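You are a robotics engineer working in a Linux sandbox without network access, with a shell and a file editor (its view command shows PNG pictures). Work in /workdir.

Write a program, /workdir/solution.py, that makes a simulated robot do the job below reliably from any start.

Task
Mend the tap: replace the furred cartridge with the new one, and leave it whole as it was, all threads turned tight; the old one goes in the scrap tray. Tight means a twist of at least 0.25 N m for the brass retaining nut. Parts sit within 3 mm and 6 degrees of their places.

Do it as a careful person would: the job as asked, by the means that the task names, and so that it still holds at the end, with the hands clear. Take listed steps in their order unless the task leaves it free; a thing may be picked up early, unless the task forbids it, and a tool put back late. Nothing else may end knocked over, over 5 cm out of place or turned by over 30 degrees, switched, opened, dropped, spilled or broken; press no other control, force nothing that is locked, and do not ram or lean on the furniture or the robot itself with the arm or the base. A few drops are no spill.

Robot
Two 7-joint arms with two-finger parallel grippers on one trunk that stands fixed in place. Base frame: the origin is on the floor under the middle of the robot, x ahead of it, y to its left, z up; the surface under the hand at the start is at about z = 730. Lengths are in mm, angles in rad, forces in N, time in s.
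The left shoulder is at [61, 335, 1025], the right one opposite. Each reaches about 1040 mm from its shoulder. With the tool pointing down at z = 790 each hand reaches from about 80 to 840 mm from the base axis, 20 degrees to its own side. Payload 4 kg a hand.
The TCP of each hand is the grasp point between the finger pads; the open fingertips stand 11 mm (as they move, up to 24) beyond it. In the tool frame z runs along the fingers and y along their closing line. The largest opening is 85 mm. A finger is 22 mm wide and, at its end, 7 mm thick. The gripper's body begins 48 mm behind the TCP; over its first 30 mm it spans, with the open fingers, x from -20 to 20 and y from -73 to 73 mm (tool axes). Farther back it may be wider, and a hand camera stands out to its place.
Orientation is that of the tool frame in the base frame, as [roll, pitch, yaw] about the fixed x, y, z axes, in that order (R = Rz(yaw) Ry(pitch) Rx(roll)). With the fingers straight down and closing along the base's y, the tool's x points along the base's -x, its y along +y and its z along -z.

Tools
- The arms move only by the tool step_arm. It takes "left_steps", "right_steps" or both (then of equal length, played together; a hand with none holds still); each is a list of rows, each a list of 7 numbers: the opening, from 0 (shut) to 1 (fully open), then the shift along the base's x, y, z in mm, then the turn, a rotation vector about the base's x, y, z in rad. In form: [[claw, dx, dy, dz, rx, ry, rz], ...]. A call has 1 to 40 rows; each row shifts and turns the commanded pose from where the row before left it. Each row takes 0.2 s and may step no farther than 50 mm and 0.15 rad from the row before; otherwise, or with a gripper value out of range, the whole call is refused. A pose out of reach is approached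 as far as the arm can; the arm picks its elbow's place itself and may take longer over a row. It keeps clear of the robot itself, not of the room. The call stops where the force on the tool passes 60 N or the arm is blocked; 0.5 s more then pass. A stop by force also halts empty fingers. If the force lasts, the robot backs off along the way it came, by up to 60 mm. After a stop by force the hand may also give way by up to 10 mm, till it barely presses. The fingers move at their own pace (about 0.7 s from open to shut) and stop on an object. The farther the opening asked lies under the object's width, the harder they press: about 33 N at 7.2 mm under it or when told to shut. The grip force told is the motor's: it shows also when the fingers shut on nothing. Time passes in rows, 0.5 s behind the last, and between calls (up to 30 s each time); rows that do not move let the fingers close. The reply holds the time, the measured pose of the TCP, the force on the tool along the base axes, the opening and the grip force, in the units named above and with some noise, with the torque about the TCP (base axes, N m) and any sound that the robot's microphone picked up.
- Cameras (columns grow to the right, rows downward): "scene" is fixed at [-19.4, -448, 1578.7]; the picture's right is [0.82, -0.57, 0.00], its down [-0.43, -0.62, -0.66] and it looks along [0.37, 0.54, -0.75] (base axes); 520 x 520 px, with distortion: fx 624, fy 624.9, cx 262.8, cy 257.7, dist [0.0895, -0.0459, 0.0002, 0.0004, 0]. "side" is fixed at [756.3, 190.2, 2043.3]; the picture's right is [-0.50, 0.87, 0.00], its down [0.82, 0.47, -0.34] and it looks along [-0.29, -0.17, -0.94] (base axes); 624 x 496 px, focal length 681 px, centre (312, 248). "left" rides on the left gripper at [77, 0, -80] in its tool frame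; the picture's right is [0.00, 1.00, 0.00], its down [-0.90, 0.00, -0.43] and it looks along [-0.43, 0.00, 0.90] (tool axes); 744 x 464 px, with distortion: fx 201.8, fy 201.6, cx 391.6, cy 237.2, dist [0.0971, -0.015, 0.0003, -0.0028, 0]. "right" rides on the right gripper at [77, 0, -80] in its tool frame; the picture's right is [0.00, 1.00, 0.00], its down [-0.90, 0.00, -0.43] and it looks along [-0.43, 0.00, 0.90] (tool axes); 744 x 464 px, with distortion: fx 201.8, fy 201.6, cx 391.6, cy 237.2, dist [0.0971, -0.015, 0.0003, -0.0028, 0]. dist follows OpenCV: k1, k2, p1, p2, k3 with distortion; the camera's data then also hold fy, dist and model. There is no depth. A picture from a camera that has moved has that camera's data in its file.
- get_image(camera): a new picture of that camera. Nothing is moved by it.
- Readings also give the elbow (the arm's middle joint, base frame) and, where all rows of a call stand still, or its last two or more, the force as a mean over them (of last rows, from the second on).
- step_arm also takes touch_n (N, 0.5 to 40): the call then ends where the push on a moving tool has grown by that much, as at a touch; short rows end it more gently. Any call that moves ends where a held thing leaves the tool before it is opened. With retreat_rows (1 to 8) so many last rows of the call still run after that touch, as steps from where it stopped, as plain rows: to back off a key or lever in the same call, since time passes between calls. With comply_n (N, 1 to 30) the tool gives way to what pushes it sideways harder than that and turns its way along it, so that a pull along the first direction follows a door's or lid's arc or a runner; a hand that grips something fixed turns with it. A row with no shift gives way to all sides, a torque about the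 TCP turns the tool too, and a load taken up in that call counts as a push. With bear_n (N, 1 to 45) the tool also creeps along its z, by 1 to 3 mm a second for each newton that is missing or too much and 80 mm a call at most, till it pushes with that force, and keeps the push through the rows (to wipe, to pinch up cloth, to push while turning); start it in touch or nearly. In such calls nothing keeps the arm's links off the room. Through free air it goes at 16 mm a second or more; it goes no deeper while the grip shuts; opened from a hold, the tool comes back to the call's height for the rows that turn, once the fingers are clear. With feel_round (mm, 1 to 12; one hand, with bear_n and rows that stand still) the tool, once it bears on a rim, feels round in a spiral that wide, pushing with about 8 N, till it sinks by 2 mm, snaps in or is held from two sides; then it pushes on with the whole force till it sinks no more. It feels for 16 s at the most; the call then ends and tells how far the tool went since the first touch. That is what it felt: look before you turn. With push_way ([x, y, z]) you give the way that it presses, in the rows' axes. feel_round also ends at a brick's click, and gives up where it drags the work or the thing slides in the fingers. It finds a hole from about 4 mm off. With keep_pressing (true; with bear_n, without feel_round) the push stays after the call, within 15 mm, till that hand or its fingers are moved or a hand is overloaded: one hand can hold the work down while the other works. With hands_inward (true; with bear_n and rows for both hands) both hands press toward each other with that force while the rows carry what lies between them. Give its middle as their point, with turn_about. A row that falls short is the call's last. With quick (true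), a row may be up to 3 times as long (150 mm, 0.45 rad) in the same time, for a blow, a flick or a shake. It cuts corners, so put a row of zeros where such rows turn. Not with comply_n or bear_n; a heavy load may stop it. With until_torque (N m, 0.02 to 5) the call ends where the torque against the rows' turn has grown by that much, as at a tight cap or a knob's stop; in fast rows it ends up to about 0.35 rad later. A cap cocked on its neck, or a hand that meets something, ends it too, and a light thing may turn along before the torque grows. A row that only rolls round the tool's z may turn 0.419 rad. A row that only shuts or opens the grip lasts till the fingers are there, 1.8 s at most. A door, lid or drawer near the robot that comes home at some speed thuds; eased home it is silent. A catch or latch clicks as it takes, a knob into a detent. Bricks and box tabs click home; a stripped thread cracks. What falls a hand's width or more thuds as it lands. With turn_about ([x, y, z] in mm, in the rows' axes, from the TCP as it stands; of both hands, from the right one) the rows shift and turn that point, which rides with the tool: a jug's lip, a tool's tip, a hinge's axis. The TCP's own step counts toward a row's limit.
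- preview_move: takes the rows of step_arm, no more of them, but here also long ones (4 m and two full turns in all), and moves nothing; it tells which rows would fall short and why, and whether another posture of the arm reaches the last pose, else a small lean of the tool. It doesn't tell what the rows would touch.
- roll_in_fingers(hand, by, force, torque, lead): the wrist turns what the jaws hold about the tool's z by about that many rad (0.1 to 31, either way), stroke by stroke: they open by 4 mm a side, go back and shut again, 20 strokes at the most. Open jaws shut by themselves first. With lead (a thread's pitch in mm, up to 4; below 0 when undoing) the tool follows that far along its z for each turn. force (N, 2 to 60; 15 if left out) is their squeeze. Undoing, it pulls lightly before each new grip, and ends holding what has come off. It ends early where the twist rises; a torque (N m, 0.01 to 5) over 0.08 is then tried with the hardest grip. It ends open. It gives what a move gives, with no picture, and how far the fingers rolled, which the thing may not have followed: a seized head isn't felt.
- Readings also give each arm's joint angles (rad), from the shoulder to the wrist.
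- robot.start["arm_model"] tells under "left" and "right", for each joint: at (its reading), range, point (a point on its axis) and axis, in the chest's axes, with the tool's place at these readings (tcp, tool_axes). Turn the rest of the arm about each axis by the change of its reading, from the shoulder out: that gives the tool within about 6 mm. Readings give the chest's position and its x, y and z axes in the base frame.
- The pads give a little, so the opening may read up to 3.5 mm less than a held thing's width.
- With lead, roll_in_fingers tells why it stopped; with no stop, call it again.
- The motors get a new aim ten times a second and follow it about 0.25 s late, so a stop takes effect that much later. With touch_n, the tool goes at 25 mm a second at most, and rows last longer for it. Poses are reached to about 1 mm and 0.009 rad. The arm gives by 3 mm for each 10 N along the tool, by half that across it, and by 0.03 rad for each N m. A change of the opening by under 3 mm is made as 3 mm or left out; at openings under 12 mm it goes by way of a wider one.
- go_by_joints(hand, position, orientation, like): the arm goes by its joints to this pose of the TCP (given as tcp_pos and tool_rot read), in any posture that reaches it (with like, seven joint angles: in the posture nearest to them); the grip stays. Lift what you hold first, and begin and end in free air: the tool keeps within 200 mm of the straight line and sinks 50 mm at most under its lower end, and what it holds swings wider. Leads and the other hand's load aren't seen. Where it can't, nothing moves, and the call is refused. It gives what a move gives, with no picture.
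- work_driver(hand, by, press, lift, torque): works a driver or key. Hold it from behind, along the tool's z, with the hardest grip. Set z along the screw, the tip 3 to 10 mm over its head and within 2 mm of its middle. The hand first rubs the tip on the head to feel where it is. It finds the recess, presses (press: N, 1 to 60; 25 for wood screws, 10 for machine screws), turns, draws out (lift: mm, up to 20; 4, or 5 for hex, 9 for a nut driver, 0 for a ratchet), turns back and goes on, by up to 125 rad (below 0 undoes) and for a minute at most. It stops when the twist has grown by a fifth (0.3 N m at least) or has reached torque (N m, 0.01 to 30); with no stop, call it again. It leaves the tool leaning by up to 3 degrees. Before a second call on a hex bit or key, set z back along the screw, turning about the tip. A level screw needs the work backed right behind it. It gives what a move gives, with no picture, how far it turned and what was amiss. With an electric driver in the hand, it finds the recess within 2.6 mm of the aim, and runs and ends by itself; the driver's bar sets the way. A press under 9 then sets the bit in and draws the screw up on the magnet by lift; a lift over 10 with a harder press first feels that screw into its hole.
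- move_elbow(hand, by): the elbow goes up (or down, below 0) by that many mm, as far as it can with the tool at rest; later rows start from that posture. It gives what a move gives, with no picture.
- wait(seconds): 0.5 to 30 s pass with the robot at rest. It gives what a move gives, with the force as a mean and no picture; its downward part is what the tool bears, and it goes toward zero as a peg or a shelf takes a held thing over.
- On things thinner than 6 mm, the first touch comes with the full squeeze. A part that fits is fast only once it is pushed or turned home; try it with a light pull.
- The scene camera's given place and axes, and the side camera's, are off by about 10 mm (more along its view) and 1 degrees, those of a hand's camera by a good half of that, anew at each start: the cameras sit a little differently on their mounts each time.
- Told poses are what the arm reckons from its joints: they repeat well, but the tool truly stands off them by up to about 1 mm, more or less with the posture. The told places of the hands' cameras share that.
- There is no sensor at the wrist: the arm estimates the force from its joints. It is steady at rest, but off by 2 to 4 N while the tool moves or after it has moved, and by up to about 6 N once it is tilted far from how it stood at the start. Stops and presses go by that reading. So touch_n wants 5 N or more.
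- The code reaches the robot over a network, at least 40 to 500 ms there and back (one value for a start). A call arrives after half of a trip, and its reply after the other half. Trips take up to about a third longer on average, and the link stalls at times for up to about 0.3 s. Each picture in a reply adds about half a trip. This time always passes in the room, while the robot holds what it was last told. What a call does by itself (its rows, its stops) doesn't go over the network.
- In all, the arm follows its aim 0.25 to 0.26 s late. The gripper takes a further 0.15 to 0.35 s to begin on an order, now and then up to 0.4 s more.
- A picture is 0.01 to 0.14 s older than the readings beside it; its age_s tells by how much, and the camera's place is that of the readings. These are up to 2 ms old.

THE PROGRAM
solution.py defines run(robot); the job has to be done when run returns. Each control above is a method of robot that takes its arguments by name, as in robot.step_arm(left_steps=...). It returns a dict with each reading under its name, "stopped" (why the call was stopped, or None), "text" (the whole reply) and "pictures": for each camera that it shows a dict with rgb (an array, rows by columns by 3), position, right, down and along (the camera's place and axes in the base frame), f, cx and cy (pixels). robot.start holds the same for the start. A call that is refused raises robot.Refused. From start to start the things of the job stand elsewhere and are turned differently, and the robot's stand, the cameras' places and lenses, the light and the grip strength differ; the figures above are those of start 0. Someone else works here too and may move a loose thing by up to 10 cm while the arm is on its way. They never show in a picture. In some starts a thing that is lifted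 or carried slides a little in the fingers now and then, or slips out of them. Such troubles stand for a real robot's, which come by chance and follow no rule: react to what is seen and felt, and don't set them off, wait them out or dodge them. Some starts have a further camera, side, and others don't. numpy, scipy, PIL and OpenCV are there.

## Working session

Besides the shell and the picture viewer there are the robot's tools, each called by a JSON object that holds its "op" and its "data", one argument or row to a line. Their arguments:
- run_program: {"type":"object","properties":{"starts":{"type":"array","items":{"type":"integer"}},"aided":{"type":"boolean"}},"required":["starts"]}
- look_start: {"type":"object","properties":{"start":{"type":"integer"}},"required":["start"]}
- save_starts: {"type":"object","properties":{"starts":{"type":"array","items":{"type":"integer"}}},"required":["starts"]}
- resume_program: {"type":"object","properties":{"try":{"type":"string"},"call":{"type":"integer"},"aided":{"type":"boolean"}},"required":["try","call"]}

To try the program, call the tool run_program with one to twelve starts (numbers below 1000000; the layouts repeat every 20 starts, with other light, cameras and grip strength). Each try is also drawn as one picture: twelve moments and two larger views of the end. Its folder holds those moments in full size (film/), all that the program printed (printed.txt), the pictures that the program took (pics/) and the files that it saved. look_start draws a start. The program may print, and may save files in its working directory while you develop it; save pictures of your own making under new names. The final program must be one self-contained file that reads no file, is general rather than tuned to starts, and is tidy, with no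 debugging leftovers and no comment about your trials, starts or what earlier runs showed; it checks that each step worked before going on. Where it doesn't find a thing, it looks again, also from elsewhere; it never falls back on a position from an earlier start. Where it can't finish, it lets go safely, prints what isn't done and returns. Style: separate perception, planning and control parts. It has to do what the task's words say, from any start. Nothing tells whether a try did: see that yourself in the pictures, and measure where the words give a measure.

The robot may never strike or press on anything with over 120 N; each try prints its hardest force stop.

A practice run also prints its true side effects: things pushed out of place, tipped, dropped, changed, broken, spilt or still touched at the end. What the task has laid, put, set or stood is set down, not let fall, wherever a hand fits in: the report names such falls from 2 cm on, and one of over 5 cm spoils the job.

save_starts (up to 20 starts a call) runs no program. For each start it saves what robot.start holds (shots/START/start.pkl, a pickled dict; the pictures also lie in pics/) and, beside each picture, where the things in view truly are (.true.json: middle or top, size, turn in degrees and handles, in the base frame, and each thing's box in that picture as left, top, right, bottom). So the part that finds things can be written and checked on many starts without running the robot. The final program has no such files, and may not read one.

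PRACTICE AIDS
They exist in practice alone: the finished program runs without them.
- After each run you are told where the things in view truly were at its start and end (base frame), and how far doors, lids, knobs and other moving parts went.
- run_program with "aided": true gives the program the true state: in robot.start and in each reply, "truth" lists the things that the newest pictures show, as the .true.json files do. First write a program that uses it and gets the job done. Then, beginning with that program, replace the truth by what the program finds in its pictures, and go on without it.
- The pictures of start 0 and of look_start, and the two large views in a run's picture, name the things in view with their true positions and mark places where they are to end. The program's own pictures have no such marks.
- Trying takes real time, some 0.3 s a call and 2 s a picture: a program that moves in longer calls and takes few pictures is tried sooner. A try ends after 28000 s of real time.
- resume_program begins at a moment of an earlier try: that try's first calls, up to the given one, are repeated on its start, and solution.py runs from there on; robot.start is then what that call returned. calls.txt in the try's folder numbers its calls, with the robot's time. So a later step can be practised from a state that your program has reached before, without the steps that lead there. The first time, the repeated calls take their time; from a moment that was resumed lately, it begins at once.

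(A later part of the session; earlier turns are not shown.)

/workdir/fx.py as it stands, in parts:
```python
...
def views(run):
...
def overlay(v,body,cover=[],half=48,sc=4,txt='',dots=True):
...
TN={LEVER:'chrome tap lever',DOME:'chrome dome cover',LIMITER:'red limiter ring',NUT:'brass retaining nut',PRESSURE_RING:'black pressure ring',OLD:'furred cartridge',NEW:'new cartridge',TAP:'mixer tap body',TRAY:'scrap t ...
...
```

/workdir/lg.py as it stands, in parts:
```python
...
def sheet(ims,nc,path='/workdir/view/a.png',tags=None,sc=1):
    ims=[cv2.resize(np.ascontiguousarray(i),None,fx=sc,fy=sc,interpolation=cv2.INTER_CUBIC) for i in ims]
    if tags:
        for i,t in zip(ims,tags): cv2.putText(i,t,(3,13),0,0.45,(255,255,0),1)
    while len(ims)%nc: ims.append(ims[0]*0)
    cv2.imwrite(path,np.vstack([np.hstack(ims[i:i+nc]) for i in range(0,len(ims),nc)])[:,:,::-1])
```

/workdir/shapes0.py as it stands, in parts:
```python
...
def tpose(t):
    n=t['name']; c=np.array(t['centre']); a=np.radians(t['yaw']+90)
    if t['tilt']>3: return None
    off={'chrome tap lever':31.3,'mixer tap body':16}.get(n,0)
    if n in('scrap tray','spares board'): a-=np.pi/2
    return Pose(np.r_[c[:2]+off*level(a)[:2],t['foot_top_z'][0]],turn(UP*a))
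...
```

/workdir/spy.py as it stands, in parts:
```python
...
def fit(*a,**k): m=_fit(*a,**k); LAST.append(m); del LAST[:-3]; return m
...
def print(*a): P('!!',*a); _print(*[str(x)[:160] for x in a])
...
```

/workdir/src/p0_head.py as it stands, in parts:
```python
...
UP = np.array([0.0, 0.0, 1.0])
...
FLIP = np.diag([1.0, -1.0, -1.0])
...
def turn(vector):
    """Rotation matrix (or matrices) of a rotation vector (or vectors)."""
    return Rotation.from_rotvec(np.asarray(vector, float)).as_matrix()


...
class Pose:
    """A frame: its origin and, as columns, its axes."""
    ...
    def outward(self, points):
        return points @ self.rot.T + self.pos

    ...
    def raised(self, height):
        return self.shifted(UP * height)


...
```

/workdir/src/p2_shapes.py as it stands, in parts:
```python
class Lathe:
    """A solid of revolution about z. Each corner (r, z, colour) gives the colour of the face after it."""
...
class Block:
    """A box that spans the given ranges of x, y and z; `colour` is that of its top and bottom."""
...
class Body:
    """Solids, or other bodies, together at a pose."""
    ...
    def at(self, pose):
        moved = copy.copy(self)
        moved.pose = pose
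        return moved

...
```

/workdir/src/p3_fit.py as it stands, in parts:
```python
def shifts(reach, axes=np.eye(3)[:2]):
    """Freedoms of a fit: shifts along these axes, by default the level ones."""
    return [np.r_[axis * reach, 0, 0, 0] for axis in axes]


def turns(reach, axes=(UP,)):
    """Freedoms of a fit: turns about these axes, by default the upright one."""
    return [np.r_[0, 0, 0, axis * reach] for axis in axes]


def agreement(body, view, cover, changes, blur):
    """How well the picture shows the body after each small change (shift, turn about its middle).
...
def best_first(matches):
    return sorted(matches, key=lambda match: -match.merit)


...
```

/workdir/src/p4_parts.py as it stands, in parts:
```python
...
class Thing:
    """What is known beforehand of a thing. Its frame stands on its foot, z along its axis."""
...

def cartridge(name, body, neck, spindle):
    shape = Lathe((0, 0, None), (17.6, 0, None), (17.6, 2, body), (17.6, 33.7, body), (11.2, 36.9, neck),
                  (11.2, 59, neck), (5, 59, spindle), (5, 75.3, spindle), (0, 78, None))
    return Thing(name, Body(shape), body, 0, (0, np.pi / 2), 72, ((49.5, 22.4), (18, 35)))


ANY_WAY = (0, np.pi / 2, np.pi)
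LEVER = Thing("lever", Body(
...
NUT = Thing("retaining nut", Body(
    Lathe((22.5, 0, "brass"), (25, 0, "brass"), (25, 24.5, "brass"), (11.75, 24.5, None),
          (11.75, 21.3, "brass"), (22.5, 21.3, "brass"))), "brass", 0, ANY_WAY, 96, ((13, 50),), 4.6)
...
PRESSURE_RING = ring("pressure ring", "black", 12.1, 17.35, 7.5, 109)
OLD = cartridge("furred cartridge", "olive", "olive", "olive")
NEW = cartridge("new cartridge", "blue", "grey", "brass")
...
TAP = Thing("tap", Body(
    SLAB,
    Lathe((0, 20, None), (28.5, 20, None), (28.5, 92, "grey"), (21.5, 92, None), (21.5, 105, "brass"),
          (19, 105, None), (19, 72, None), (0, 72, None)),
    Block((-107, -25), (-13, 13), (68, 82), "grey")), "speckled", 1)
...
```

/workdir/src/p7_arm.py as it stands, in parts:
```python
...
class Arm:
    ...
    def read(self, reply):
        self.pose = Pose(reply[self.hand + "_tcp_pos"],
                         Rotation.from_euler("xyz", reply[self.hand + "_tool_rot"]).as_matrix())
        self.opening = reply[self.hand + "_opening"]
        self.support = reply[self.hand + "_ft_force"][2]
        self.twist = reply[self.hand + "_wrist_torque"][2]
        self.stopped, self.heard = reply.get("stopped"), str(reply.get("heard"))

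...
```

```bash
cd /workdir; cat t22.py; echo ------; cat t23.py; echo -----; cat t20.py; echo ----; cat dev.py; cat shapes0.py; ls runs/021_start29 | head; grep -E '^\*|^!!' runs/021_start29/out.txt | head -120
```

```text
from fx import *
import sys,gc
def shape(k,p):
    if k in('red','black'): return Body(Lathe((p[0],0,k),(p[1],0,k),(p[3],p[4],k),(p[2],p[4],k)))
    if k=='cart': return Body(Lathe((0,0,None),(p[0],0,'grey'),(p[0],p[1],'blue'),(p[0],p[2],'blue'),(p[3],p[4],'grey'),(p[3],p[5],'grey'),(p[6],p[5],'brass'),(p[6],p[7],'brass'),(0,p[7],None)))
    if k=='dome': return Body(Lathe((26.5,0,None),(p[0],0,'grey'),(p[0],p[1],'grey'),(p[2],p[3],'grey'),(p[4],p[5],None),(p[4]+1,p[5]-2,'grey'),(22.8,38.5,'grey'),(26.5,31,'grey')))
INIT={'red':(LIMITER,[11.5,15.8,11.8,15.2,9.3]),'black':(PRESSURE_RING,[11.7,17.4,12,17,7.5]),'cart':(NEW,[17.5,4,35.5,11,36,59,5,77]),'dome':(DOME,[29,32,24.6,40.5,12.5,45])}
ks=sys.argv[1:]; GG={k:[] for k in ks}
for s in (20,23,25,29,33,35):
    P=views(f'019_start{s}')
    for k in ks:
        th=INIT[k][0]; n=TN[th]; last=lambda tag:[p for p in P if p['tag']==tag+' '+n][-1:]
        g=last('gripped')[0]; t=tpose(g['T'][n]); t.pos[2]=738 if t.pos[2]>736 else 730
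        hold=g['view'].cover[0].pose.inverse()@t
        GG[k]+=[[t,g['view'],[]],[t,last('before')[0]['view'],[]]]+[[p['view'].cover[0].pose@hold,p['view'],[]] for p in last('over tap')]
    del P; gc.collect()
for k in ks:
    p=np.array(INIT[k][1],float); G=GG[k]
    def score(p):
        sh=shape(k,p); ch=np.zeros((13,6)); ch[:,0]=np.linspace(-.9,.9,13); tot=0
        for pose,v,B in G:
            S=agreement(sh.at(pose),v,B,ch,0.7); tot+=(S[0]/(S[1]+10)).max()
        return tot/len(G)
    for st in (.6,.6,.3,.3,.15):
        for g in G: g[0]=fit(shape(k,p).at(g[0]),[g[1]],g[2],shifts(2.5)).body.pose
        best=score(p)
        for i in range(len(p)):
            for d in(st,-st):
                moved=False
                for rep in range(4):
                    q=p.copy(); q[i]+=d; sc=score(q)
                    if sc>best+5e-4: best,p,moved=sc,q,True
                    else: break
                if moved: break
    print(k,np.round(p,2),round(best,3),flush=True)
    for j in (0,2):
        o=[]
        for pose,v,B in G[j::3]:
            A=v.cover[0].pose; R=A.rot.T; b=shape(k,p).at(pose)
            m=fit(b,[v],[],shifts(4,R[[0,2]])+shifts(1,R[[1]])+turns(.15,R[[1]]),.05); d=(m.body.middle()-b.middle())@A.rot
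            o.append('z%+.1f p%+.1f'%(d[2],np.degrees(turn_between(pose.rot,m.body.pose.rot)@R[1])))
        print('   ',' | '.join(o),flush=True)
------
from fx import *
P=views('019_start29'); ims=[]
S=Scene()
for tag,m in (('lifted off furred cartridge',None),('over tap new cartridge',[]),('seated new cartridge',[NEW]),('seated black pressure ring',[NEW,PRESSURE_RING]),('seated brass retaining nut',[NEW,PRESSURE_RING,NUT])):
    if m is None: continue
    if not m: tag='parked furred cartridge'
    p=[q for q in P if q['tag']==tag][0]; S.mounted=m; t=tpose(p['T'][TN[TAP]]); b=S.with_parts(TAP_MOUTH).at(t)
    ims.append(overlay(p['view'],b,half=48,sc=4,txt=tag)); ims.append(overlay(p['view'],b,half=48,sc=4,dots=False))
Q=views('019_start20')
for tag in ('staged new cartridge','lying2 new cartridge'):
    p=[q for q in Q if q['tag']==tag][0]; c=np.array(p['T'][TN[NEW]]['centre']); S=Scene(); S.top=S.top+1; S.bodies[TAP]=TAP.shape
    b=S.search(NEW,[p['view']],c,20)[0].body; ims+=[overlay(p['view'],b,half=64,sc=3,txt=tag),overlay(p['view'],b,half=64,sc=3,dots=False)]
lg.sheet(ims[0:8:2]+ims[1:8:2]+ims[8:],4)
-----
from fx import *
import sys,gc
OUT={}
for s in (20,21,23,25,29,30,33,35):
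  P=views(f'019_start{s}')
  for th in (NEW,PRESSURE_RING,NUT,LIMITER,DOME,LEVER):
    n=TN[th]
    G=[p for p in P if p['tag']=='gripped '+n]; O=[p for p in P if p['tag']=='over tap '+n]
    if not G or not O: continue
    g,q=G[-1],O[-1]; t=tpose(g['T'][n]); 
    if t is None: continue
    t.pos[2]=738 if t.pos[2]>736 else 730
    A=g['view'].cover[0].pose; b=fit(th.shape.at(t),[g['view']],[],shifts(3)+turns(.1)*th.symmetry,.05).body; hold=A.inverse()@b.pose; r=[]
    for p in (g,q):
        A=p['view'].cover[0].pose; R=A.rot.T
        m=fit(th.shape.at(A@hold),[p['view']],[],shifts(4,R[[0,2]])+shifts(1,R[[1]])+turns(.15,R[[1]]),.05)
        m2=fit(th.shape.at(A@hold),[p['view']],[],shifts(2),.05)
        h=A.inverse()@m.body.pose; d=A.inward(m.body.middle())-hold.outward(th.shape.middle())
        r.append('x%+.1f z%+.1f p%+.1f e%.2f/%.2f x%+.1f'%(d[0],d[2],np.degrees(turn_between(hold.rot,h.rot)[1]),m.edges,m2.edges,(A.inward(m2.body.pose.pos)-hold.pos)[0]))
    OUT.setdefault(th.name,[]).append(f'  {s} '+' | '.join(r))
  del P; gc.collect()
for k,v in OUT.items(): print(k); print('\n'.join(v))
----
import glob,pickle,numpy as np,cv2,time,os
import lg
def load(*names):
    g={}
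    for n in names: exec(compile(open(glob.glob(f'/workdir/src/{n}*.py')[0]).read(),n,'exec'),g)
    return g
def axis(T):
    t=T['mixer tap body']; a=np.radians(t['yaw']+90); return np.array(t['centre'][:2])+16*np.array([np.cos(a),np.sin(a)])
def lathe(z,*c): return Lathe(*[(r,h+z,k) for r,h,k in c])
def mk(n,p):
    if n=='lever': return Body(Lathe((5,0,None),(p[0],0,None),(p[0],p[1],'grey'),(p[2],p[3],'grey'),(0,p[3],None),(0,14,None),(5,14,None)),Block((-p[4],-15),(-p[5],p[5]),(p[6],p[7]),'grey'))
    if n=='dome': return Body(Lathe((p[6],0,None),(p[0],0,None),(p[0],p[1],'grey'),(p[2],p[3],'grey'),(p[4],p[5],None),(p[4],p[5]-2,None),(p[2]-1.5,p[3]-2,None),(p[6],p[1]-1,None)))
    if n in('red','black'): return Body(Lathe((p[0],0,n),(p[1],0,n),(p[1],p[2],n),(p[0],p[2],n)))
    if n=='nut': return Body(Lathe((22.5,0,'brass'),(p[0],0,'brass'),(p[0],p[1],'brass'),(p[2],p[1],None),(p[2],p[3],'brass'),(22.5,p[3],'brass')))
    if n=='cart': return Body(Lathe((0,0,'blue'),(p[0],0,'blue'),(p[0],p[1],'blue'),(p[2],p[1],'grey'),(p[2],p[3],'grey'),(p[4],p[3],'brass'),(p[4],p[5],'brass'),(0,p[5],None)))
    if n=='old': return Body(Lathe(*[(r,z,'olive') for r,z in((0,0),(p[0],0),(p[0],p[1]),(p[2],p[1]),(p[2],p[3]),(p[4],p[3]),(p[4],p[5]),(0,p[5]))]))
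    if n=='tap': return Body(Block((-p[0],p[0]),(-p[0],p[0]),(0,p[1]),'speckled'),Lathe((0,20,None),(p[2],20,None),(p[2],p[3],'grey'),(p[4],p[3],None),(p[4],p[5],'brass'),(p[6],p[5],None),(p[6],72,None),(0,72,None)),Block((-p[7],-25),(-p[8],p[8]),(68,p[9]),'grey'))
    if n=='tray': return Body(Block((-p[0]+p[3],p[0]-p[3]),(-p[1]+p[3],p[1]-p[3]),(0,4),'grey'),*[Block((s*(p[0]-p[3]),s*p[0]),(-p[1],p[1]),(0,p[2])) for s in(-1,1)],*[Block((-p[0],p[0]),(s*(p[1]-p[3]),s*p[1]),(0,p[2])) for s in(-1,1)])
    if n=='board': return Body(Block((-p[0],p[0]),(-p[0],p[0]),(0,p[1]),'board'))
DIM={'lever':('chrome tap lever',[18.5,19.5,16,23.5,82,8.7,17.5,24]),'dome':('chrome dome cover',[29,32,24.5,39,13,45,27]),'red':('red limiter ring',[11.5,16,9]),'black':('black pressure ring',[11.75,17.3,7.5]),'nut':('brass retaining nut',[25,24.5,11.75,21]),'cart':('new cartridge',[17.5,36.5,11,59.5,4.5,79]),'old':('furred cartridge',[17.5,36.5,11,59.5,4.5,79]),
 'tap':('mixer tap body',[74.5,20,29,92,22,105,18.5,107,13,82]),'tray':('scrap tray',[65,55,28,3]),'board':('spares board',[50,8])}
SH={n:mk(k,p) for k,(n,p) in DIM.items()}
def tpose(t):
    n=t['name']; c=np.array(t['centre']); a=np.radians(t['yaw']+90)
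    if t['tilt']>3: return None
    off={'chrome tap lever':31.3,'mixer tap body':16}.get(n,0)
    if n in('scrap tray','spares board'): a-=np.pi/2
    return Pose(np.r_[c[:2]+off*level(a)[:2],t['foot_top_z'][0]],turn(UP*a))
def hand_of(p):
    r=p['reading']; h=p['cam']
    return hand_body(r[h+'_opening']).at(Pose(r[h+'_tcp_pos'],Rotation.from_euler('xyz',r[h+'_tool_rot']).as_matrix()))
calls.txt
film
film.png
log.pkl
out.txt
pics
printed.txt
solution.py
* search tap ['e0.33 c0.76 [ 525. -121.  799.]'] err [-0.8 -0.7 -0.5] tilt 0/0 35s
* search scrap tray ['e0.53 c0.98 [ 549. -428.  739.]'] err [0.  1.7 0. ] tilt 0/0 10s
* search spares board ['e0.85 c0.96 [512. 152. 734.]'] err [-1.2 -1.3  0. ] tilt 0/0 5s
* search new cartridge ['e0.39 c0.64 [372. 126. 757.]'] err [-1.1  0.3  0. ] tilt 0/0 48s
* plan lever right [ 522. -121.  895.] [ 0.    0.   -0.66] -> [ 542. -258.  730.] 0 True 0.1s
* follow tap True e0.43 c0.82 e0.44 c0.82 err [-1.8 -0.8 -0.5] tilt 0/0 0s
* follow tap True e0.36 c0.74 e0.44 c0.75 err [-0.6  0.9 -0.5] tilt 0/0 0s
* plan lever right [ 522. -119.  895.] [-0.02 -0.01 -0.66] -> [ 542. -258.  730.] 0 True 0.1s
* held lever e0.49 c0.67 e0.43 c0.73 moved [-0.  -0.   1.4] 0.2deg err [-0.3  1.3 -0.4] tilt 1/1
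* plan dome cover right [ 524. -119.  850.] [-0.    0.   -0.66] -> [591.  48. 730.] 0 True 0.1s
* follow tap True e0.44 c0.83 e0.53 c0.84 err [-1.7 -1.4 -0.5] tilt 0/0 0s
* follow tap True e0.53 c0.67 e0.68 c0.60 err [-0.2  0.1 -0.5] tilt 0/0 0s
* plan dome cover right [ 525. -120.  850.] [-0.    0.   -0.66] -> [591.  48. 730.] 0 True 0.1s
* held dome cover e0.64 c0.52 e0.65 c0.52 moved [0. 0. 0.] 0.0deg err [-0.4  0.3 -0.4] tilt 0/0
* plan limiter ring right [ 531. -120.  876.] [ 0.  0. -0.] -> [501.  18. 730.] 0 True 0.1s
* follow tap True e0.45 c0.68 e0.42 c0.63 err [-1.4  0.2 -0.5] tilt 0/0 0s
* plan limiter ring right [ 530. -120.  876.] [ 0.  0. -0.] -> [501.  18. 730.] 0 True 0.1s
* held limiter ring e0.59 c0.72 e0.62 c0.72 moved [0.  0.  0.7] 0.0deg err [0.4 0.  1.1] tilt 0/0
* plan retaining nut right [ 530. -120.  851.] [ 0.  0. -0.] -> [363. -45. 730.] 0 True 0.1s
* follow tap True e0.45 c0.68 e0.41 c0.65 err [-1.   0.2 -0.5] tilt 0/0 0s
* plan retaining nut right [ 530. -120.  851.] [ 0.  0. -0.] -> [363. -45. 730.] 0 True 0.1s
* held retaining nut e0.55 c0.76 e0.72 c0.79 moved [-1.3 -0.  -0.9] 2.5deg err [-1.1  0.3 -0.3] tilt 2/2
* plan pressure ring right [ 530. -120.  864.] [ 0.  0. -0.] -> [ 399. -222.  730.] 0 True 0.1s
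* follow tap True e0.47 c0.75 e0.45 c0.73 err [-2.3  0.3 -0.5] tilt 0/0 0s
* plan pressure ring right [ 530. -120.  864.] [ 0.  0. -0.] -> [ 399. -222.  730.] 0 True 0.1s
* held pressure ring e0.66 c0.77 e0.66 c0.77 moved [ 0.   0.  -0.5] 0.0deg err [-1.6 -0.1 -0.3] tilt 0/0
* plan furred cartridge right [ 530. -120.  867.] [ 0.  0. -0.] -> [ 549. -428.  734.] 0 True 0.1s
* follow tap True e0.47 c0.77 e0.44 c0.72 err [-2.3 -0.3 -0.5] tilt 0/0 0s
* plan furred cartridge right [ 530. -120.  867.] [ 0.  0. -0.] -> [ 549. -428.  734.] 0 True 0.1s
* held furred cartridge e0.53 c0.66 e0.58 c0.65 moved [ 0.  0. -0.] 0.0deg err [-3.1  0.3 -0.8] tilt 0/0
* follow scrap tray True  e0.43 c0.74 err [0.  0.3 0. ] tilt 0/0 0s
* follow furred cartridge True  e0.56 c0.79 err [-0.6 -0.1  0. ] tilt 0/0 0s
* plan new cartridge left [372. 126. 795.] [ 0.  0. -0.] -> [ 530. -120.  802.] 0 True 0.1s
* follow new cartridge True  e0.67 c0.65 err [-1.8  0.2  0. ] tilt 0/0 0s
* plan new cartridge left [371. 126. 795.] [ 0.  0. -0.] -> [ 530. -120.  802.] 0 True 0.1s
* follow tap True e0.36 c0.71 e0.38 c0.79 err [-2.  -0.2 -0.5] tilt 0/0 0s
* held new cartridge e0.51 c0.80 e0.52 c0.79 moved [0.  0.  0.1] 0.0deg err [-4.6  0.1 -0.6] tilt 0/0
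* follow tap True e0.36 c0.72 e0.38 c0.79 err [-2.3 -0.5 -0.5] tilt 0/0 0s
* held new cartridge e0.51 c0.80 e0.52 c0.79 moved [0.  0.  0.1] 0.0deg err [-4.6 -0.6 -0. ] tilt 0/0
* follow tap True e0.37 c0.73 e0.39 c0.79 err [-2.2 -0.5 -0.5] tilt 0/0 0s
* held new cartridge e0.50 c0.80 e0.52 c0.79 moved [ 0.   0.  -0.1] 0.0deg err [-4.3 -0.6 -0.3] tilt 0/0
* follow tap True e0.38 c0.72 e0.39 c0.79 err [-2.4 -0.6 -0.5] tilt 0/0 0s
* held new cartridge e0.50 c0.79 e0.52 c0.78 moved [0.  0.  0.1] 0.0deg err [-4.6 -0.5 -0.4] tilt 0/0
!! Trying again: the new cartridge does not go onto the tap
* search new cartridge ['e0.56 c0.52 [424.  19. 757.]'] err [-2.5  0.2  0. ] tilt 0/0 5s
* search new cartridge ['e0.55 c0.60 [426.  19. 757.]'] err [-1.2  0.2  0. ] tilt 0/0 3s
* examine new cartridge True e0.66 c0.61 err [0.1 0.5 4.3] tilt 2/0
* plan new cartridge left [427.  20. 799.] [ 0. -0. -0.] -> [ 530. -121.  802.] 0 True 0.1s
* follow new cartridge True  e0.68 c0.59 err [-0.  -0.   4.3] tilt 2/0 0s
* plan new cartridge left [427.  19. 799.] [ 0. -0. -0.] -> [ 530. -121.  802.] 0 True 0.1s
* follow tap True e0.36 c0.72 e0.37 c0.75 err [-2.1 -0.4 -0.5] tilt 0/0 0s
* held new cartridge e0.50 c0.74 e0.53 c0.78 moved [0. 0. 0.] 0.0deg err [-2.2 -0.1  4. ] tilt 0/2
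* follow tap True e0.36 c0.71 e0.36 c0.75 err [-2.2 -0.4 -0.5] tilt 0/0 0s
* held new cartridge e0.42 c0.73 e0.51 c0.80 moved [-2.4 -0.  -3.4] 1.2deg err [-4.  -0.7 -0.1] tilt 1/0
* follow tap True e0.49 c0.75 e0.49 c0.72 err [-3.4 -0.7 -0.5] tilt 0/0 0s
* seated new cartridge True e0.63 c0.74 [0.  0.  0.1] [802.0, 881.0]
* plan pressure ring left [ 399. -222.  755.] [ 0.  0. -0.] -> [ 529. -121.  839.] 0 True 0.1s
* follow pressure ring True  e0.70 c0.73 err [-2.2 -0.3 -0.2] tilt 0/0 0s
* plan pressure ring left [ 399. -222.  755.] [ 0.  0. -0.] -> [ 529. -121.  839.] 0 True 0.1s
* follow tap True e0.43 c0.69 e0.46 c0.68 err [-3.3 -0.6 -0.5] tilt 0/0 0s
* held pressure ring e0.64 c0.88 e0.66 c0.88 moved [0.  0.  0.2] 0.0deg err [-1.5  0.  -0.1] tilt 0/0
* follow tap True e0.47 c0.76 e0.47 c0.72 err [-3.9 -0.9 -0.5] tilt 0/0 0s
* seated pressure ring True e0.41 c0.77 [ 0.   0.  -0.5] [839.0, 847.0]
* plan retaining nut left [363. -45. 755.] [ 0.  0. -0.] -> [ 528. -121.  826.] 0 True 0.1s
* follow retaining nut True  e0.80 c0.91 err [-1.4 -1.2  0.2] tilt 0/0 0s
* plan retaining nut left [363. -46. 755.] [ 0.  0. -0.] -> [ 528. -121.  826.] 0 True 0.1s
* follow tap True e0.42 c0.63 e0.44 c0.64 err [-3.3 -1.1 -0.5] tilt 0/0 0s
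* held retaining nut e0.79 c0.88 e0.83 c0.88 moved [0.  0.  0.1] 0.0deg err [-1.8 -0.3  0.1] tilt 0/0
* follow tap True e0.50 c0.66 e0.47 c0.62 err [-2.4 -0.2 -0.5] tilt 0/0 0s
* seated retaining nut True e0.49 c0.67 [ 0.   0.  -2.2] [826.0, 851.0]
* plan limiter ring left [501.  18. 755.] [ 0.  0. -0.] -> [ 530. -121.  851.] 0 True 0.1s
* follow limiter ring True  e0.52 c0.77 err [-0.4 -0.9  0.5] tilt 0/0 0s
* plan limiter ring left [499.  17. 755.] [ 0.  0. -0.] -> [ 530. -121.  851.] 0 True 0.1s
* follow tap True e0.46 c0.68 e0.56 c0.72 err [-2.7 -0.3 -0.5] tilt 0/0 0s
* held limiter ring e0.57 c0.83 e0.62 c0.84 moved [0.  0.  0.7] 0.0deg err [-0.8  0.1  0.5] tilt 0/0
* follow tap True e0.47 c0.67 e0.47 c0.63 err [-2.8 -0.3 -0.5] tilt 0/0 0s
* seated limiter ring True e0.44 c0.64 [0.  0.  1.1] [851.0, 860.0]
* plan dome cover left [591.  48. 761.] [-1.05 -0.    0.  ] -> [ 529. -122.  822.] 0 True 0.1s
* follow dome cover True  e0.79 c0.35 err [-1.4  0.4  0. ] tilt 0/0 0s
* plan dome cover left [591.  49. 761.] [-1.05 -0.    0.  ] -> [ 529. -122.  822.] 0 True 0.1s
* follow tap True e0.43 c0.65 e0.56 c0.69 err [-2.8 -0.2 -0.5] tilt 0/0 0s
* held dome cover e0.76 c0.42 e0.81 c0.42 moved [0.  0.  0.2] 0.0deg err [-2.2  0.2  0.2] tilt 0/0
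* follow tap True e0.52 c0.83 e0.54 c0.83 err [-2.2 -0.2 -0.5] tilt 0/0 0s
* seated dome cover True e0.63 c0.87 [ 0.   0.  -0.5] [822.0, 867.0]
* plan lever right [ 542. -258.  755.] [0. 0. 0.] -> [ 572. -261.  730.] 0 False 0.1s
* follow lever True  e0.79 c0.63 err [-0.1 -0.1 -1. ] tilt 0/0 0s
* plan lever right [ 543. -258.  755.] [0.04 0.   0.  ] -> [ 530. -121.  868.] 0 True 0.0s
* follow tap True e0.45 c0.76 e0.57 c0.73 err [-1.   0.3 -0.5] tilt 0/0 0s
* held lever e0.65 c0.67 e0.65 c0.68 moved [0.  0.  0.1] 0.1deg err [-0.8  0.2 -1.1] tilt 0/0
* follow tap True e0.47 c0.87 e0.50 c0.90 err [-1.1  0.9 -0.5] tilt 0/0 0s
* seated lever True e0.56 c0.92 [-0.  -0.2 -0.4] [868.0, 894.0]
!! The tap is mended.
```

```bash
cd /workdir; cat > t24.py <<'E'
from fx import *
P=views('019_start20')
for i,p in enumerate(P): print(i,p['tag'],p['cam'],np.round(p['view'].cover[0].pose.pos)) if 'cartridge' in p['tag'] else 0
p=[q for q in P if q['tag']=='staged new cartridge'][0]; print(p['T'][TN[NEW]]); print(p['T'][TN[TAP]]);print(p['T'][TN[OLD]])
E
OMP_NUM_THREADS=1 python t24.py
```

```text
8 lying new cartridge left [308. 233. 810.]
9 lying2 new cartridge left [325. 221. 810.]
10 lying gripped new cartridge left [325. 222. 756.]
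11 staged new cartridge left [411. 340. 840.]
12 tilted new cartridge left [411. 398. 794.]
13 tilted grip new cartridge left [411. 352. 756.]
14 rolled new cartridge left [411. 352. 824.]
46 ontap furred cartridge right [433. -21. 930.]
47 ontap gripped furred cartridge right [434. -21. 868.]
48 lifted off furred cartridge right [433. -21. 954.]
49 before down furred cartridge right [ 406. -274.  811.]
50 parked furred cartridge right [ 407. -273.  849.]
51 before new cartridge left [413. 344. 846.]
52 gripped new cartridge left [412. 344. 795.]
53 lifted new cartridge left [411. 344. 953.]
54 over tap new cartridge left [435. -22. 953.]
55 seated new cartridge left [434. -21. 931.]
{'name': 'new cartridge', 'centre': [411.0, 359.0, 747.0], 'size': [35.0, 35.0, 79.0], 'yaw': 1.0, 'tilt': 90, 'foot_top_z': [727.0, 768.0]}
{'name': 'mixer tap body', 'centre': [415.0, -20.0, 783.0], 'size': [150.0, 182.0, 105.0], 'yaw': -90.0, 'tilt': 0, 'foot_top_z': [730.0, 835.0]}Traceback (most recent call last):
  File "/workdir/t24.py", line 4, in <module>
    p=[q for q in P if q['tag']=='staged new cartridge'][0]; print(p['T'][TN[NEW]]); print(p['T'][TN[TAP]]);print(p['T'][TN[OLD]])
                                                                                                                  ~~~~~~^^^^^^^^^
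KeyError: 'furred cartridge'
```

```bash
cd /workdir; cat > t24.py <<'E'
from fx import *
P=views('019_start20'); ims=[]
for i in (9,10,11,12,13,14,47,48,49,51,52,54):
    p=P[i]; v=p['view']; n=TN[OLD] if 'furred' in p['tag'] else TN[NEW]
    c=np.array(p['T'][n]['centre'])
    b=Body(Block((-1,1),(-1,1),(-1,1))).at(Pose(c))
    ims.append(overlay(v,b,half=80,sc=2,txt=p['tag'],dots=False))
lg.sheet(ims,4)
E
OMP_NUM_THREADS=1 python t24.py
```

```text
(no output)
```

View /workdir/view/a.png

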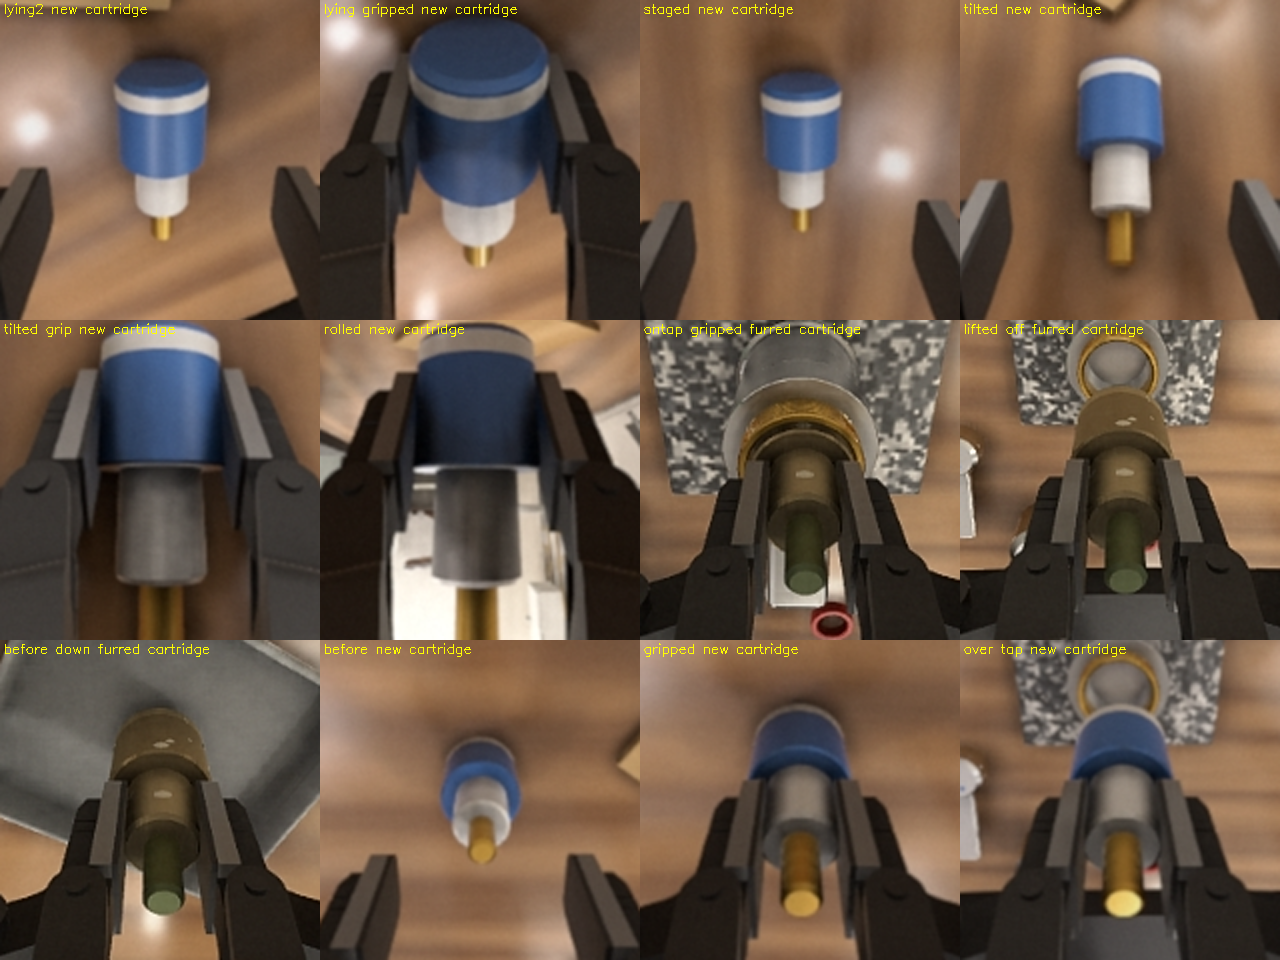

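```bash
cd /workdir; cat > t24.py <<'E'
from fx import *
import gc
def shape(p):
    return Body(Lathe((0,0,'blue'),(p[0],0,'blue'),(p[1],p[2],'grey'),(p[1],p[3],'blue'),(p[1],p[4],'blue'),(p[5],p[4],'grey'),(p[5],p[6],'grey'),(p[7],p[6],'brass'),(p[7],p[8],'brass'),(p[9],79,'brass'),(0,79,None)))
p=np.array([15.5,17.5,3,9,37,11,61,4.8,78,4])
G=[]
for s in (20,23,25,35,36,29,33):
    P=views(f'019_start{s}'); n=TN[NEW]
    for q in P:
        if q['tag'] in ('lying2 '+n,'staged '+n,'tilted '+n,'tilted grip '+n,'before '+n,'gripped '+n):
            t=q['T'][n]; c=np.array(t['centre']); v=q['view']
            if t['tilt']>80:
                c[2]=t['foot_top_z'][0]+20.5 if 0 else (747.5 if c[2]<751 else 755.5)
                ms=[fit(shape(p).at(Pose(c-39.5*R[:,2],R)),[v],[],shifts(3)+turns(.2)) for R in [turn(UP*a)@turn([np.pi/2,0,0]) for a in np.arange(0,6.28,.3)]]
                b=best_first(ms)[0].body; G.append([b.pose,v,True,c])
            elif t['tilt']<2:
                z=738 if t['foot_top_z'][0]>736 else 730
                G.append([Pose([*c[:2],z]),v,False,c])
    del P; gc.collect()
print(len(G),sum(g[2] for g in G))
def score(p):
    sh=shape(p); ch=np.zeros((7,6)); ch[:,0]=np.linspace(-.6,.6,7); tot=0
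    for pose,v,_,_ in G:
        S=agreement(sh.at(pose),v,[],ch,0.7); tot+=(S[0]/(S[1]+10)).max()
    return tot/len(G)
for st in (.8,.5,.3,.2):
    for g in G: g[0]=fit(shape(p).at(g[0]),[g[1]],[],shifts(2)+turns(.03)*g[2]).body.pose
    best=score(p)
    for i in range(len(p)):
        for d in(st,-st):
            moved=False
            for rep in range(4):
                q=p.copy(); q[i]+=d; sc=score(q)
                if sc>best+3e-4: best,p,moved=sc,q,True
                else: break
            if moved: break
    print(np.round(p,2),round(best,3),flush=True)
for ly in (True,False):
    D=np.array([(g[0].outward(UP*39.5)-g[3]) for g in G if g[2]==ly]); print(ly,np.round(D.mean(0),2),np.round(D.std(0),2))
lg.sheet([overlay(g[1],shape(p).at(g[0]),half=80,sc=2) for g in G[:12]],4)
E
OMP_NUM_THREADS=1 python t24.py
```

```text
38 24
[14.7 17.5  3.   9.  37.  11.  61.   4.8 78.   3.2] 0.581
[14.2 17.5  3.   9.5 37.  11.  60.5  4.8 78.   3.7] 0.587
[14.2 17.5  3.   9.5 37.  11.  60.5  4.8 78.   3.7] 0.589
[14.2 17.5  3.   9.5 37.  11.  60.7  4.8 78.   3.7] 0.59
True [-0.26 -0.03  0.  ] [0.58 0.77 0.  ]
False [-0.49  0.17  0.07] [0.82 0.39 0.49]
```

View /workdir/view/a.png

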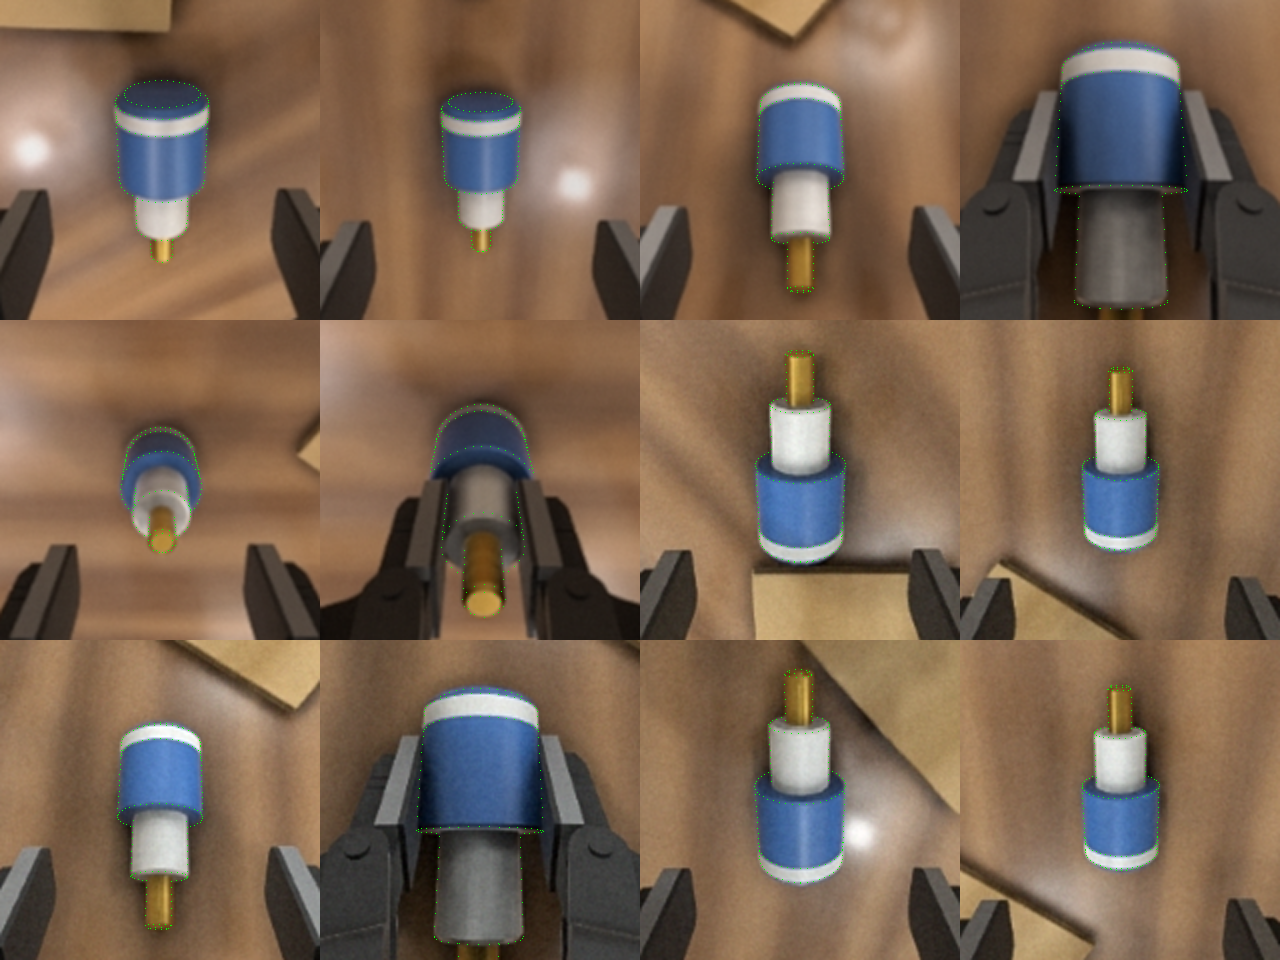

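```bash
cd /workdir; cat > t25.py <<'E'
from fx import *
P=views('019_start29'); ims=[]
print([(i,p['tag'].replace('cartridge','c').replace('retaining','').replace('pressure','')) for i,p in enumerate(P)])
E
OMP_NUM_THREADS=1 python t25.py
```

```text
[(0, 'ready'), (1, 'ready'), (2, 'cal'), (3, 'cal'), (4, 'cal'), (5, 'cal'), (6, 'cal'), (7, 'cal'), (8, 'cal'), (9, 'cal'), (10, 'cal'), (11, 'cal'), (12, 'cal'), (13, 'cal'), (14, 'ontap chrome tap lever'), (15, 'ontap gripped chrome tap lever'), (16, 'lifted off chrome tap lever'), (17, 'before down chrome tap lever'), (18, 'parked chrome tap lever'), (19, 'ontap chrome dome cover'), (20, 'ontap gripped chrome dome cover'), (21, 'lifted off chrome dome cover'), (22, 'before down chrome dome cover'), (23, 'parked chrome dome cover'), (24, 'ontap red limiter ring'), (25, 'ontap gripped red limiter ring'), (26, 'lifted off red limiter ring'), (27, 'before down red limiter ring'), (28, 'parked red limiter ring'), (29, 'ontap brass  nut'), (30, 'ontap gripped brass  nut'), (31, 'lifted off brass  nut'), (32, 'before down brass  nut'), (33, 'parked brass  nut'), (34, 'ontap black  ring'), (35, 'ontap gripped black  ring'), (36, 'lifted off black  ring'), (37, 'before down black  ring'), (38, 'parked black  ring'), (39, 'ontap furred c'), (40, 'ontap gripped furred c'), (41, 'lifted off furred c'), (42, 'before down furred c'), (43, 'parked furred c'), (44, 'before new c'), (45, 'gripped new c'), (46, 'lifted new c'), (47, 'over tap new c'), (48, 'seated new c'), (49, 'before black  ring'), (50, 'gripped black  ring'), (51, 'lifted black  ring'), (52, 'over tap black  ring'), (53, 'near black  ring'), (54, 'seated black  ring'), (55, 'before brass  nut'), (56, 'gripped brass  nut'), (57, 'lifted brass  nut'), (58, 'over tap brass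  nut'), (59, 'over tap2 brass  nut'), (60, 'near brass  nut'), (61, 'seated brass  nut'), (62, 'before red limiter ring'), (63, 'gripped red limiter ring'), (64, 'lifted red limiter ring'), (65, 'over tap red limiter ring'), (66, 'near red limiter ring'), (67, 'seated red limiter ring'), (68, 'before chrome dome cover'), (69, 'gripped chrome dome cover'), (70, 'lifted chrome dome cover'), (71, 'over tap chrome dome cover'), (72, 'near chrome dome cover'), (73, 'seated chrome dome cover'), (74, 'before chrome tap lever'), (75, 'gripped chrome tap lever'), (76, 'lifted chrome tap lever'), (77, 'over tap chrome tap lever'), (78, 'near chrome tap lever'), (79, 'seated chrome tap lever')]
```

```bash
cd /workdir; cat > t25.py <<'E'
from fx import *
P=views('019_start29'); ims=[]
for i in (14,24,29,34,39,41,43,46,47,48,54,61):
    p=P[i]; v=p['view']; t=tpose(p['T'][TN[TAP]])
    b=Body(Block((-1,1),(-1,1),(84,86))).at(t)
    ims.append(overlay(v,b,half=53,sc=3,txt=p['tag'],dots=False))
lg.sheet(ims,4)
E
OMP_NUM_THREADS=1 python t25.py
```

```text
(no output)
```

View /workdir/view/a.png

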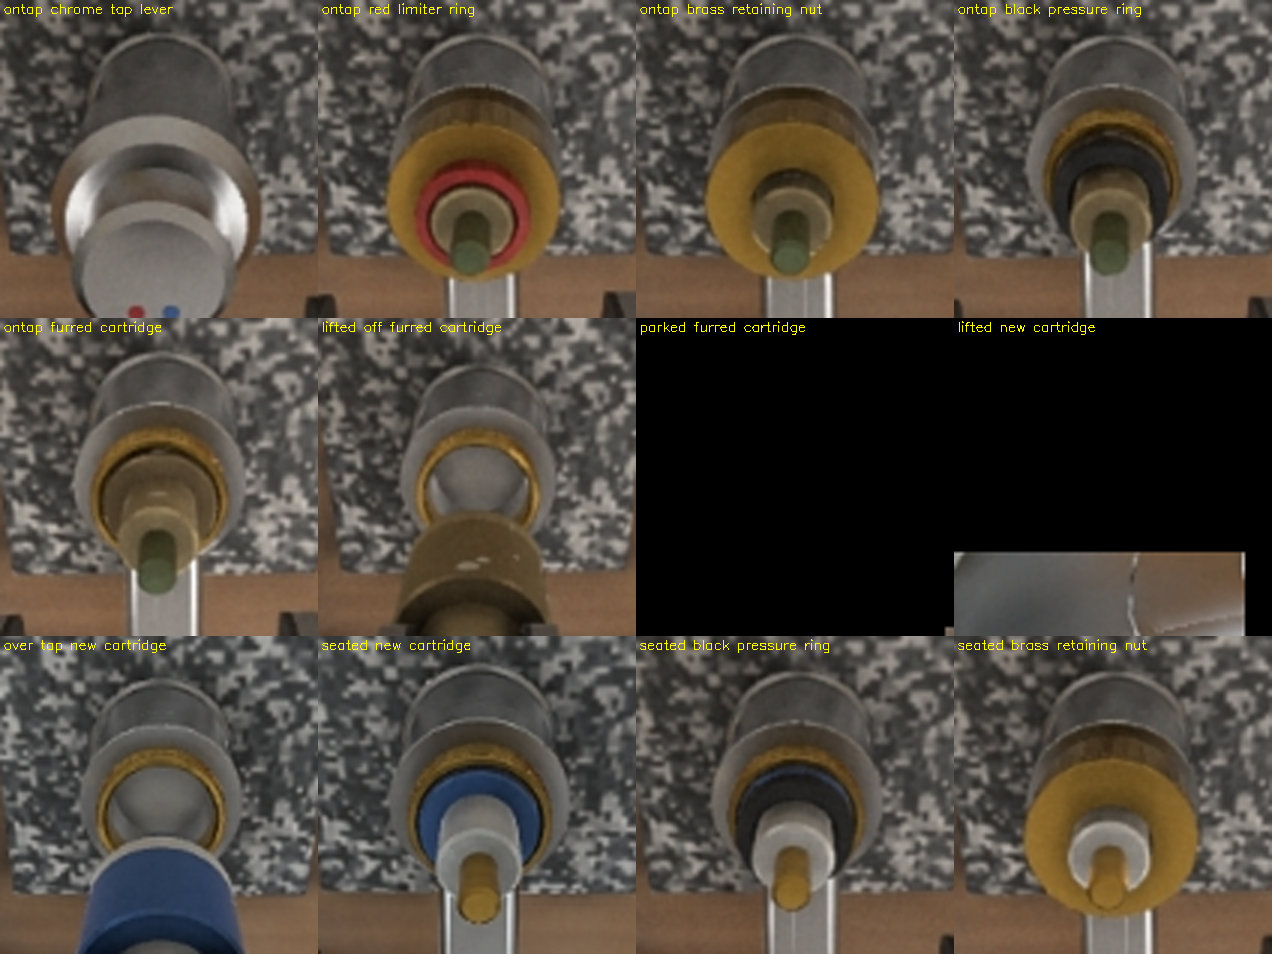

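```bash
cd /workdir; python - <<'E'
import re
s=open('src/p4_parts.py').read()
a=s.index('def cartridge'); b=s.index('ANY_WAY =')
s=s[:a]+'''def cartridge(name, body, neck, spindle):
    shape = Lathe((0, 0, body), (14.2, 0, body), (17.5, 3, neck), (17.5, 9.5, body), (17.5, 37, body), (11, 37, neck),
                  (11, 60.7, neck), (4.8, 60.7, spindle), (4.8, 78, spindle), (3.7, 79, spindle), (0, 79, None))
    return Thing(name, Body(shape), body, 0, (0, np.pi / 2), 72, ((49.5, 22), (20, 35)))


'''+s[b:]
open('src/p4_parts.py','w').write(s)
E
cat > t25.py <<'E'
from fx import *
import gc
def shape(p):
    return Lathe((0,20,None),(p[5],20,None),(p[5],p[6],None),(p[0],p[6],None),(p[0],p[1],'grey'),(p[2],p[1],None),(p[2],p[3],'brass'),(p[4],p[3],None),(p[4],72,None),(0,72,None))
p=np.array([28.5,92,21.5,105,19,31,24])
G=[]
for s in (20,21,23,25,35,36,29,33):
    P=views(f'019_start{s}'); g=lambda tag:[q for q in P if q['tag']==tag][-1:]
    for anchor,tags in (('ontap brass retaining nut',[('ontap black pressure ring',[OLD,PRESSURE_RING]),('ontap furred cartridge',[OLD]),('lifted off furred cartridge',None)]),('seated brass retaining nut',[('over tap new cartridge',None),('seated new cartridge',[NEW]),('seated black pressure ring',[NEW,PRESSURE_RING])])):
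        if not g(anchor): continue
        a=g(anchor)[0]; t=tpose(a['T'][TN[TAP]]); m=fit(NUT.shape.at(t.raised(96)),[a['view']],[NEW.shape.at(t.raised(72))],shifts(3),.05); t2=m.body.pose.raised(-96)
        print(s,np.round(t2.pos-t.pos,1)[:2],'%.2f'%m.edges,end=' | ')
        for tag,parts in tags:
            for q in g(tag):
                if np.abs(tpose(q['T'][TN[TAP]]).pos-t.pos).max()>0.1: continue
                cov=[x.shape.at(t2.raised(x.seat)) for x in parts] if parts else [NEW.shape.at(q['view'].cover[0].pose@Pose([0,0,66],FLIP))]
                G.append([t2,q['view'],cov,parts])
    del P; gc.collect()
print(len(G))
def score(p):
    sh=Body(shape(p)); ch=np.zeros((3,6)); ch[:,0]=np.linspace(-.2,.2,3); tot=0
    for pose,v,c,_ in G:
        S=agreement(sh.at(pose),v,c,ch,0.7); tot+=(S[0]/(S[1]+10)).max()
    return tot/len(G)
for st in (1.5,.8,.5,.3,.2):
    best=score(p)
    for i in range(len(p)):
        for d in(st,-st):
            moved=False
            for rep in range(4):
                q=p.copy(); q[i]+=d; sc=score(q)
                if sc>best+3e-4: best,p,moved=sc,q,True
                else: break
            if moved: break
    print(np.round(p,2),round(best,3),flush=True)
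D={}
for pose,v,c,parts in G:
    b=Body(shape(p),*[x.shape.at(Pose(UP*x.seat)) for x in parts or []]).at(pose)
    m=fit(b,[v],[] if parts else c,shifts(2.5),.05); D.setdefault(str([x.name[:3] for x in parts or []]),[]).append([*(m.body.pose.pos-pose.pos)[:2],m.edges])
for k,d in D.items(): print(k,len(d),np.round(np.mean(d,0),2),np.round(np.std(d,0),2))
lg.sheet([overlay(g[1],Body(shape(p),*[x.shape.at(Pose(UP*x.seat)) for x in g[3] or []]).at(g[0]),half=53,sc=3) for g in G[:24:2]],4)
E
OMP_NUM_THREADS=1 python t25.py
```

```text
20 [-0.8  0.1] 0.47 | 20 [-0.2 -0.5] 0.44 | 21 [-1.1  1.3] 0.43 | 21 [-1.4  0.6] 0.46 | 23 [-0.2  1.4] 0.44 | 23 [-0.3  1.4] 0.45 | 25 [1.3 0.6] 0.47 | 25 [0.2 0.6] 0.42 | 35 [0.2 1.3] 0.43 | 35 [0.3 0.7] 0.43 | 36 [-0.8  0.2] 0.42 | 29 [-0.2  0.2] 0.45 | 29 [-0.7  0.3] 0.43 | 33 [-0.1  0.1] 0.43 | 33 [-0.3 -0.1] 0.38 | 39
[ 28.5  90.5  18.5 106.5  19.   31.   24. ] 0.456
[ 28.5  90.5  19.3 106.5  19.   31.8  24. ] 0.464
[ 28.   90.5  19.3 106.5  19.   31.3  23.5] 0.468
[ 28.3  90.5  19.3 106.5  19.   31.3  23.2] 0.469
[ 28.3  90.5  19.3 106.5  19.   31.5  23.2] 0.471
['fur', 'pre'] 8 [ 0.35 -0.    0.46] [0.79 0.24 0.02]
['fur'] 8 [ 0.29 -0.28  0.48] [0.4  0.39 0.03]
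[] 13 [-0.   -0.2   0.49] [0.59 0.36 0.04]
['new'] 5 [ 0.21 -0.26  0.49] [0.89 0.19 0.02]
['new', 'pre'] 5 [0.64 0.04 0.47] [0.23 0.13 0.02]p2:34: RuntimeWarning: divide by zero encountered in scalar divide
```

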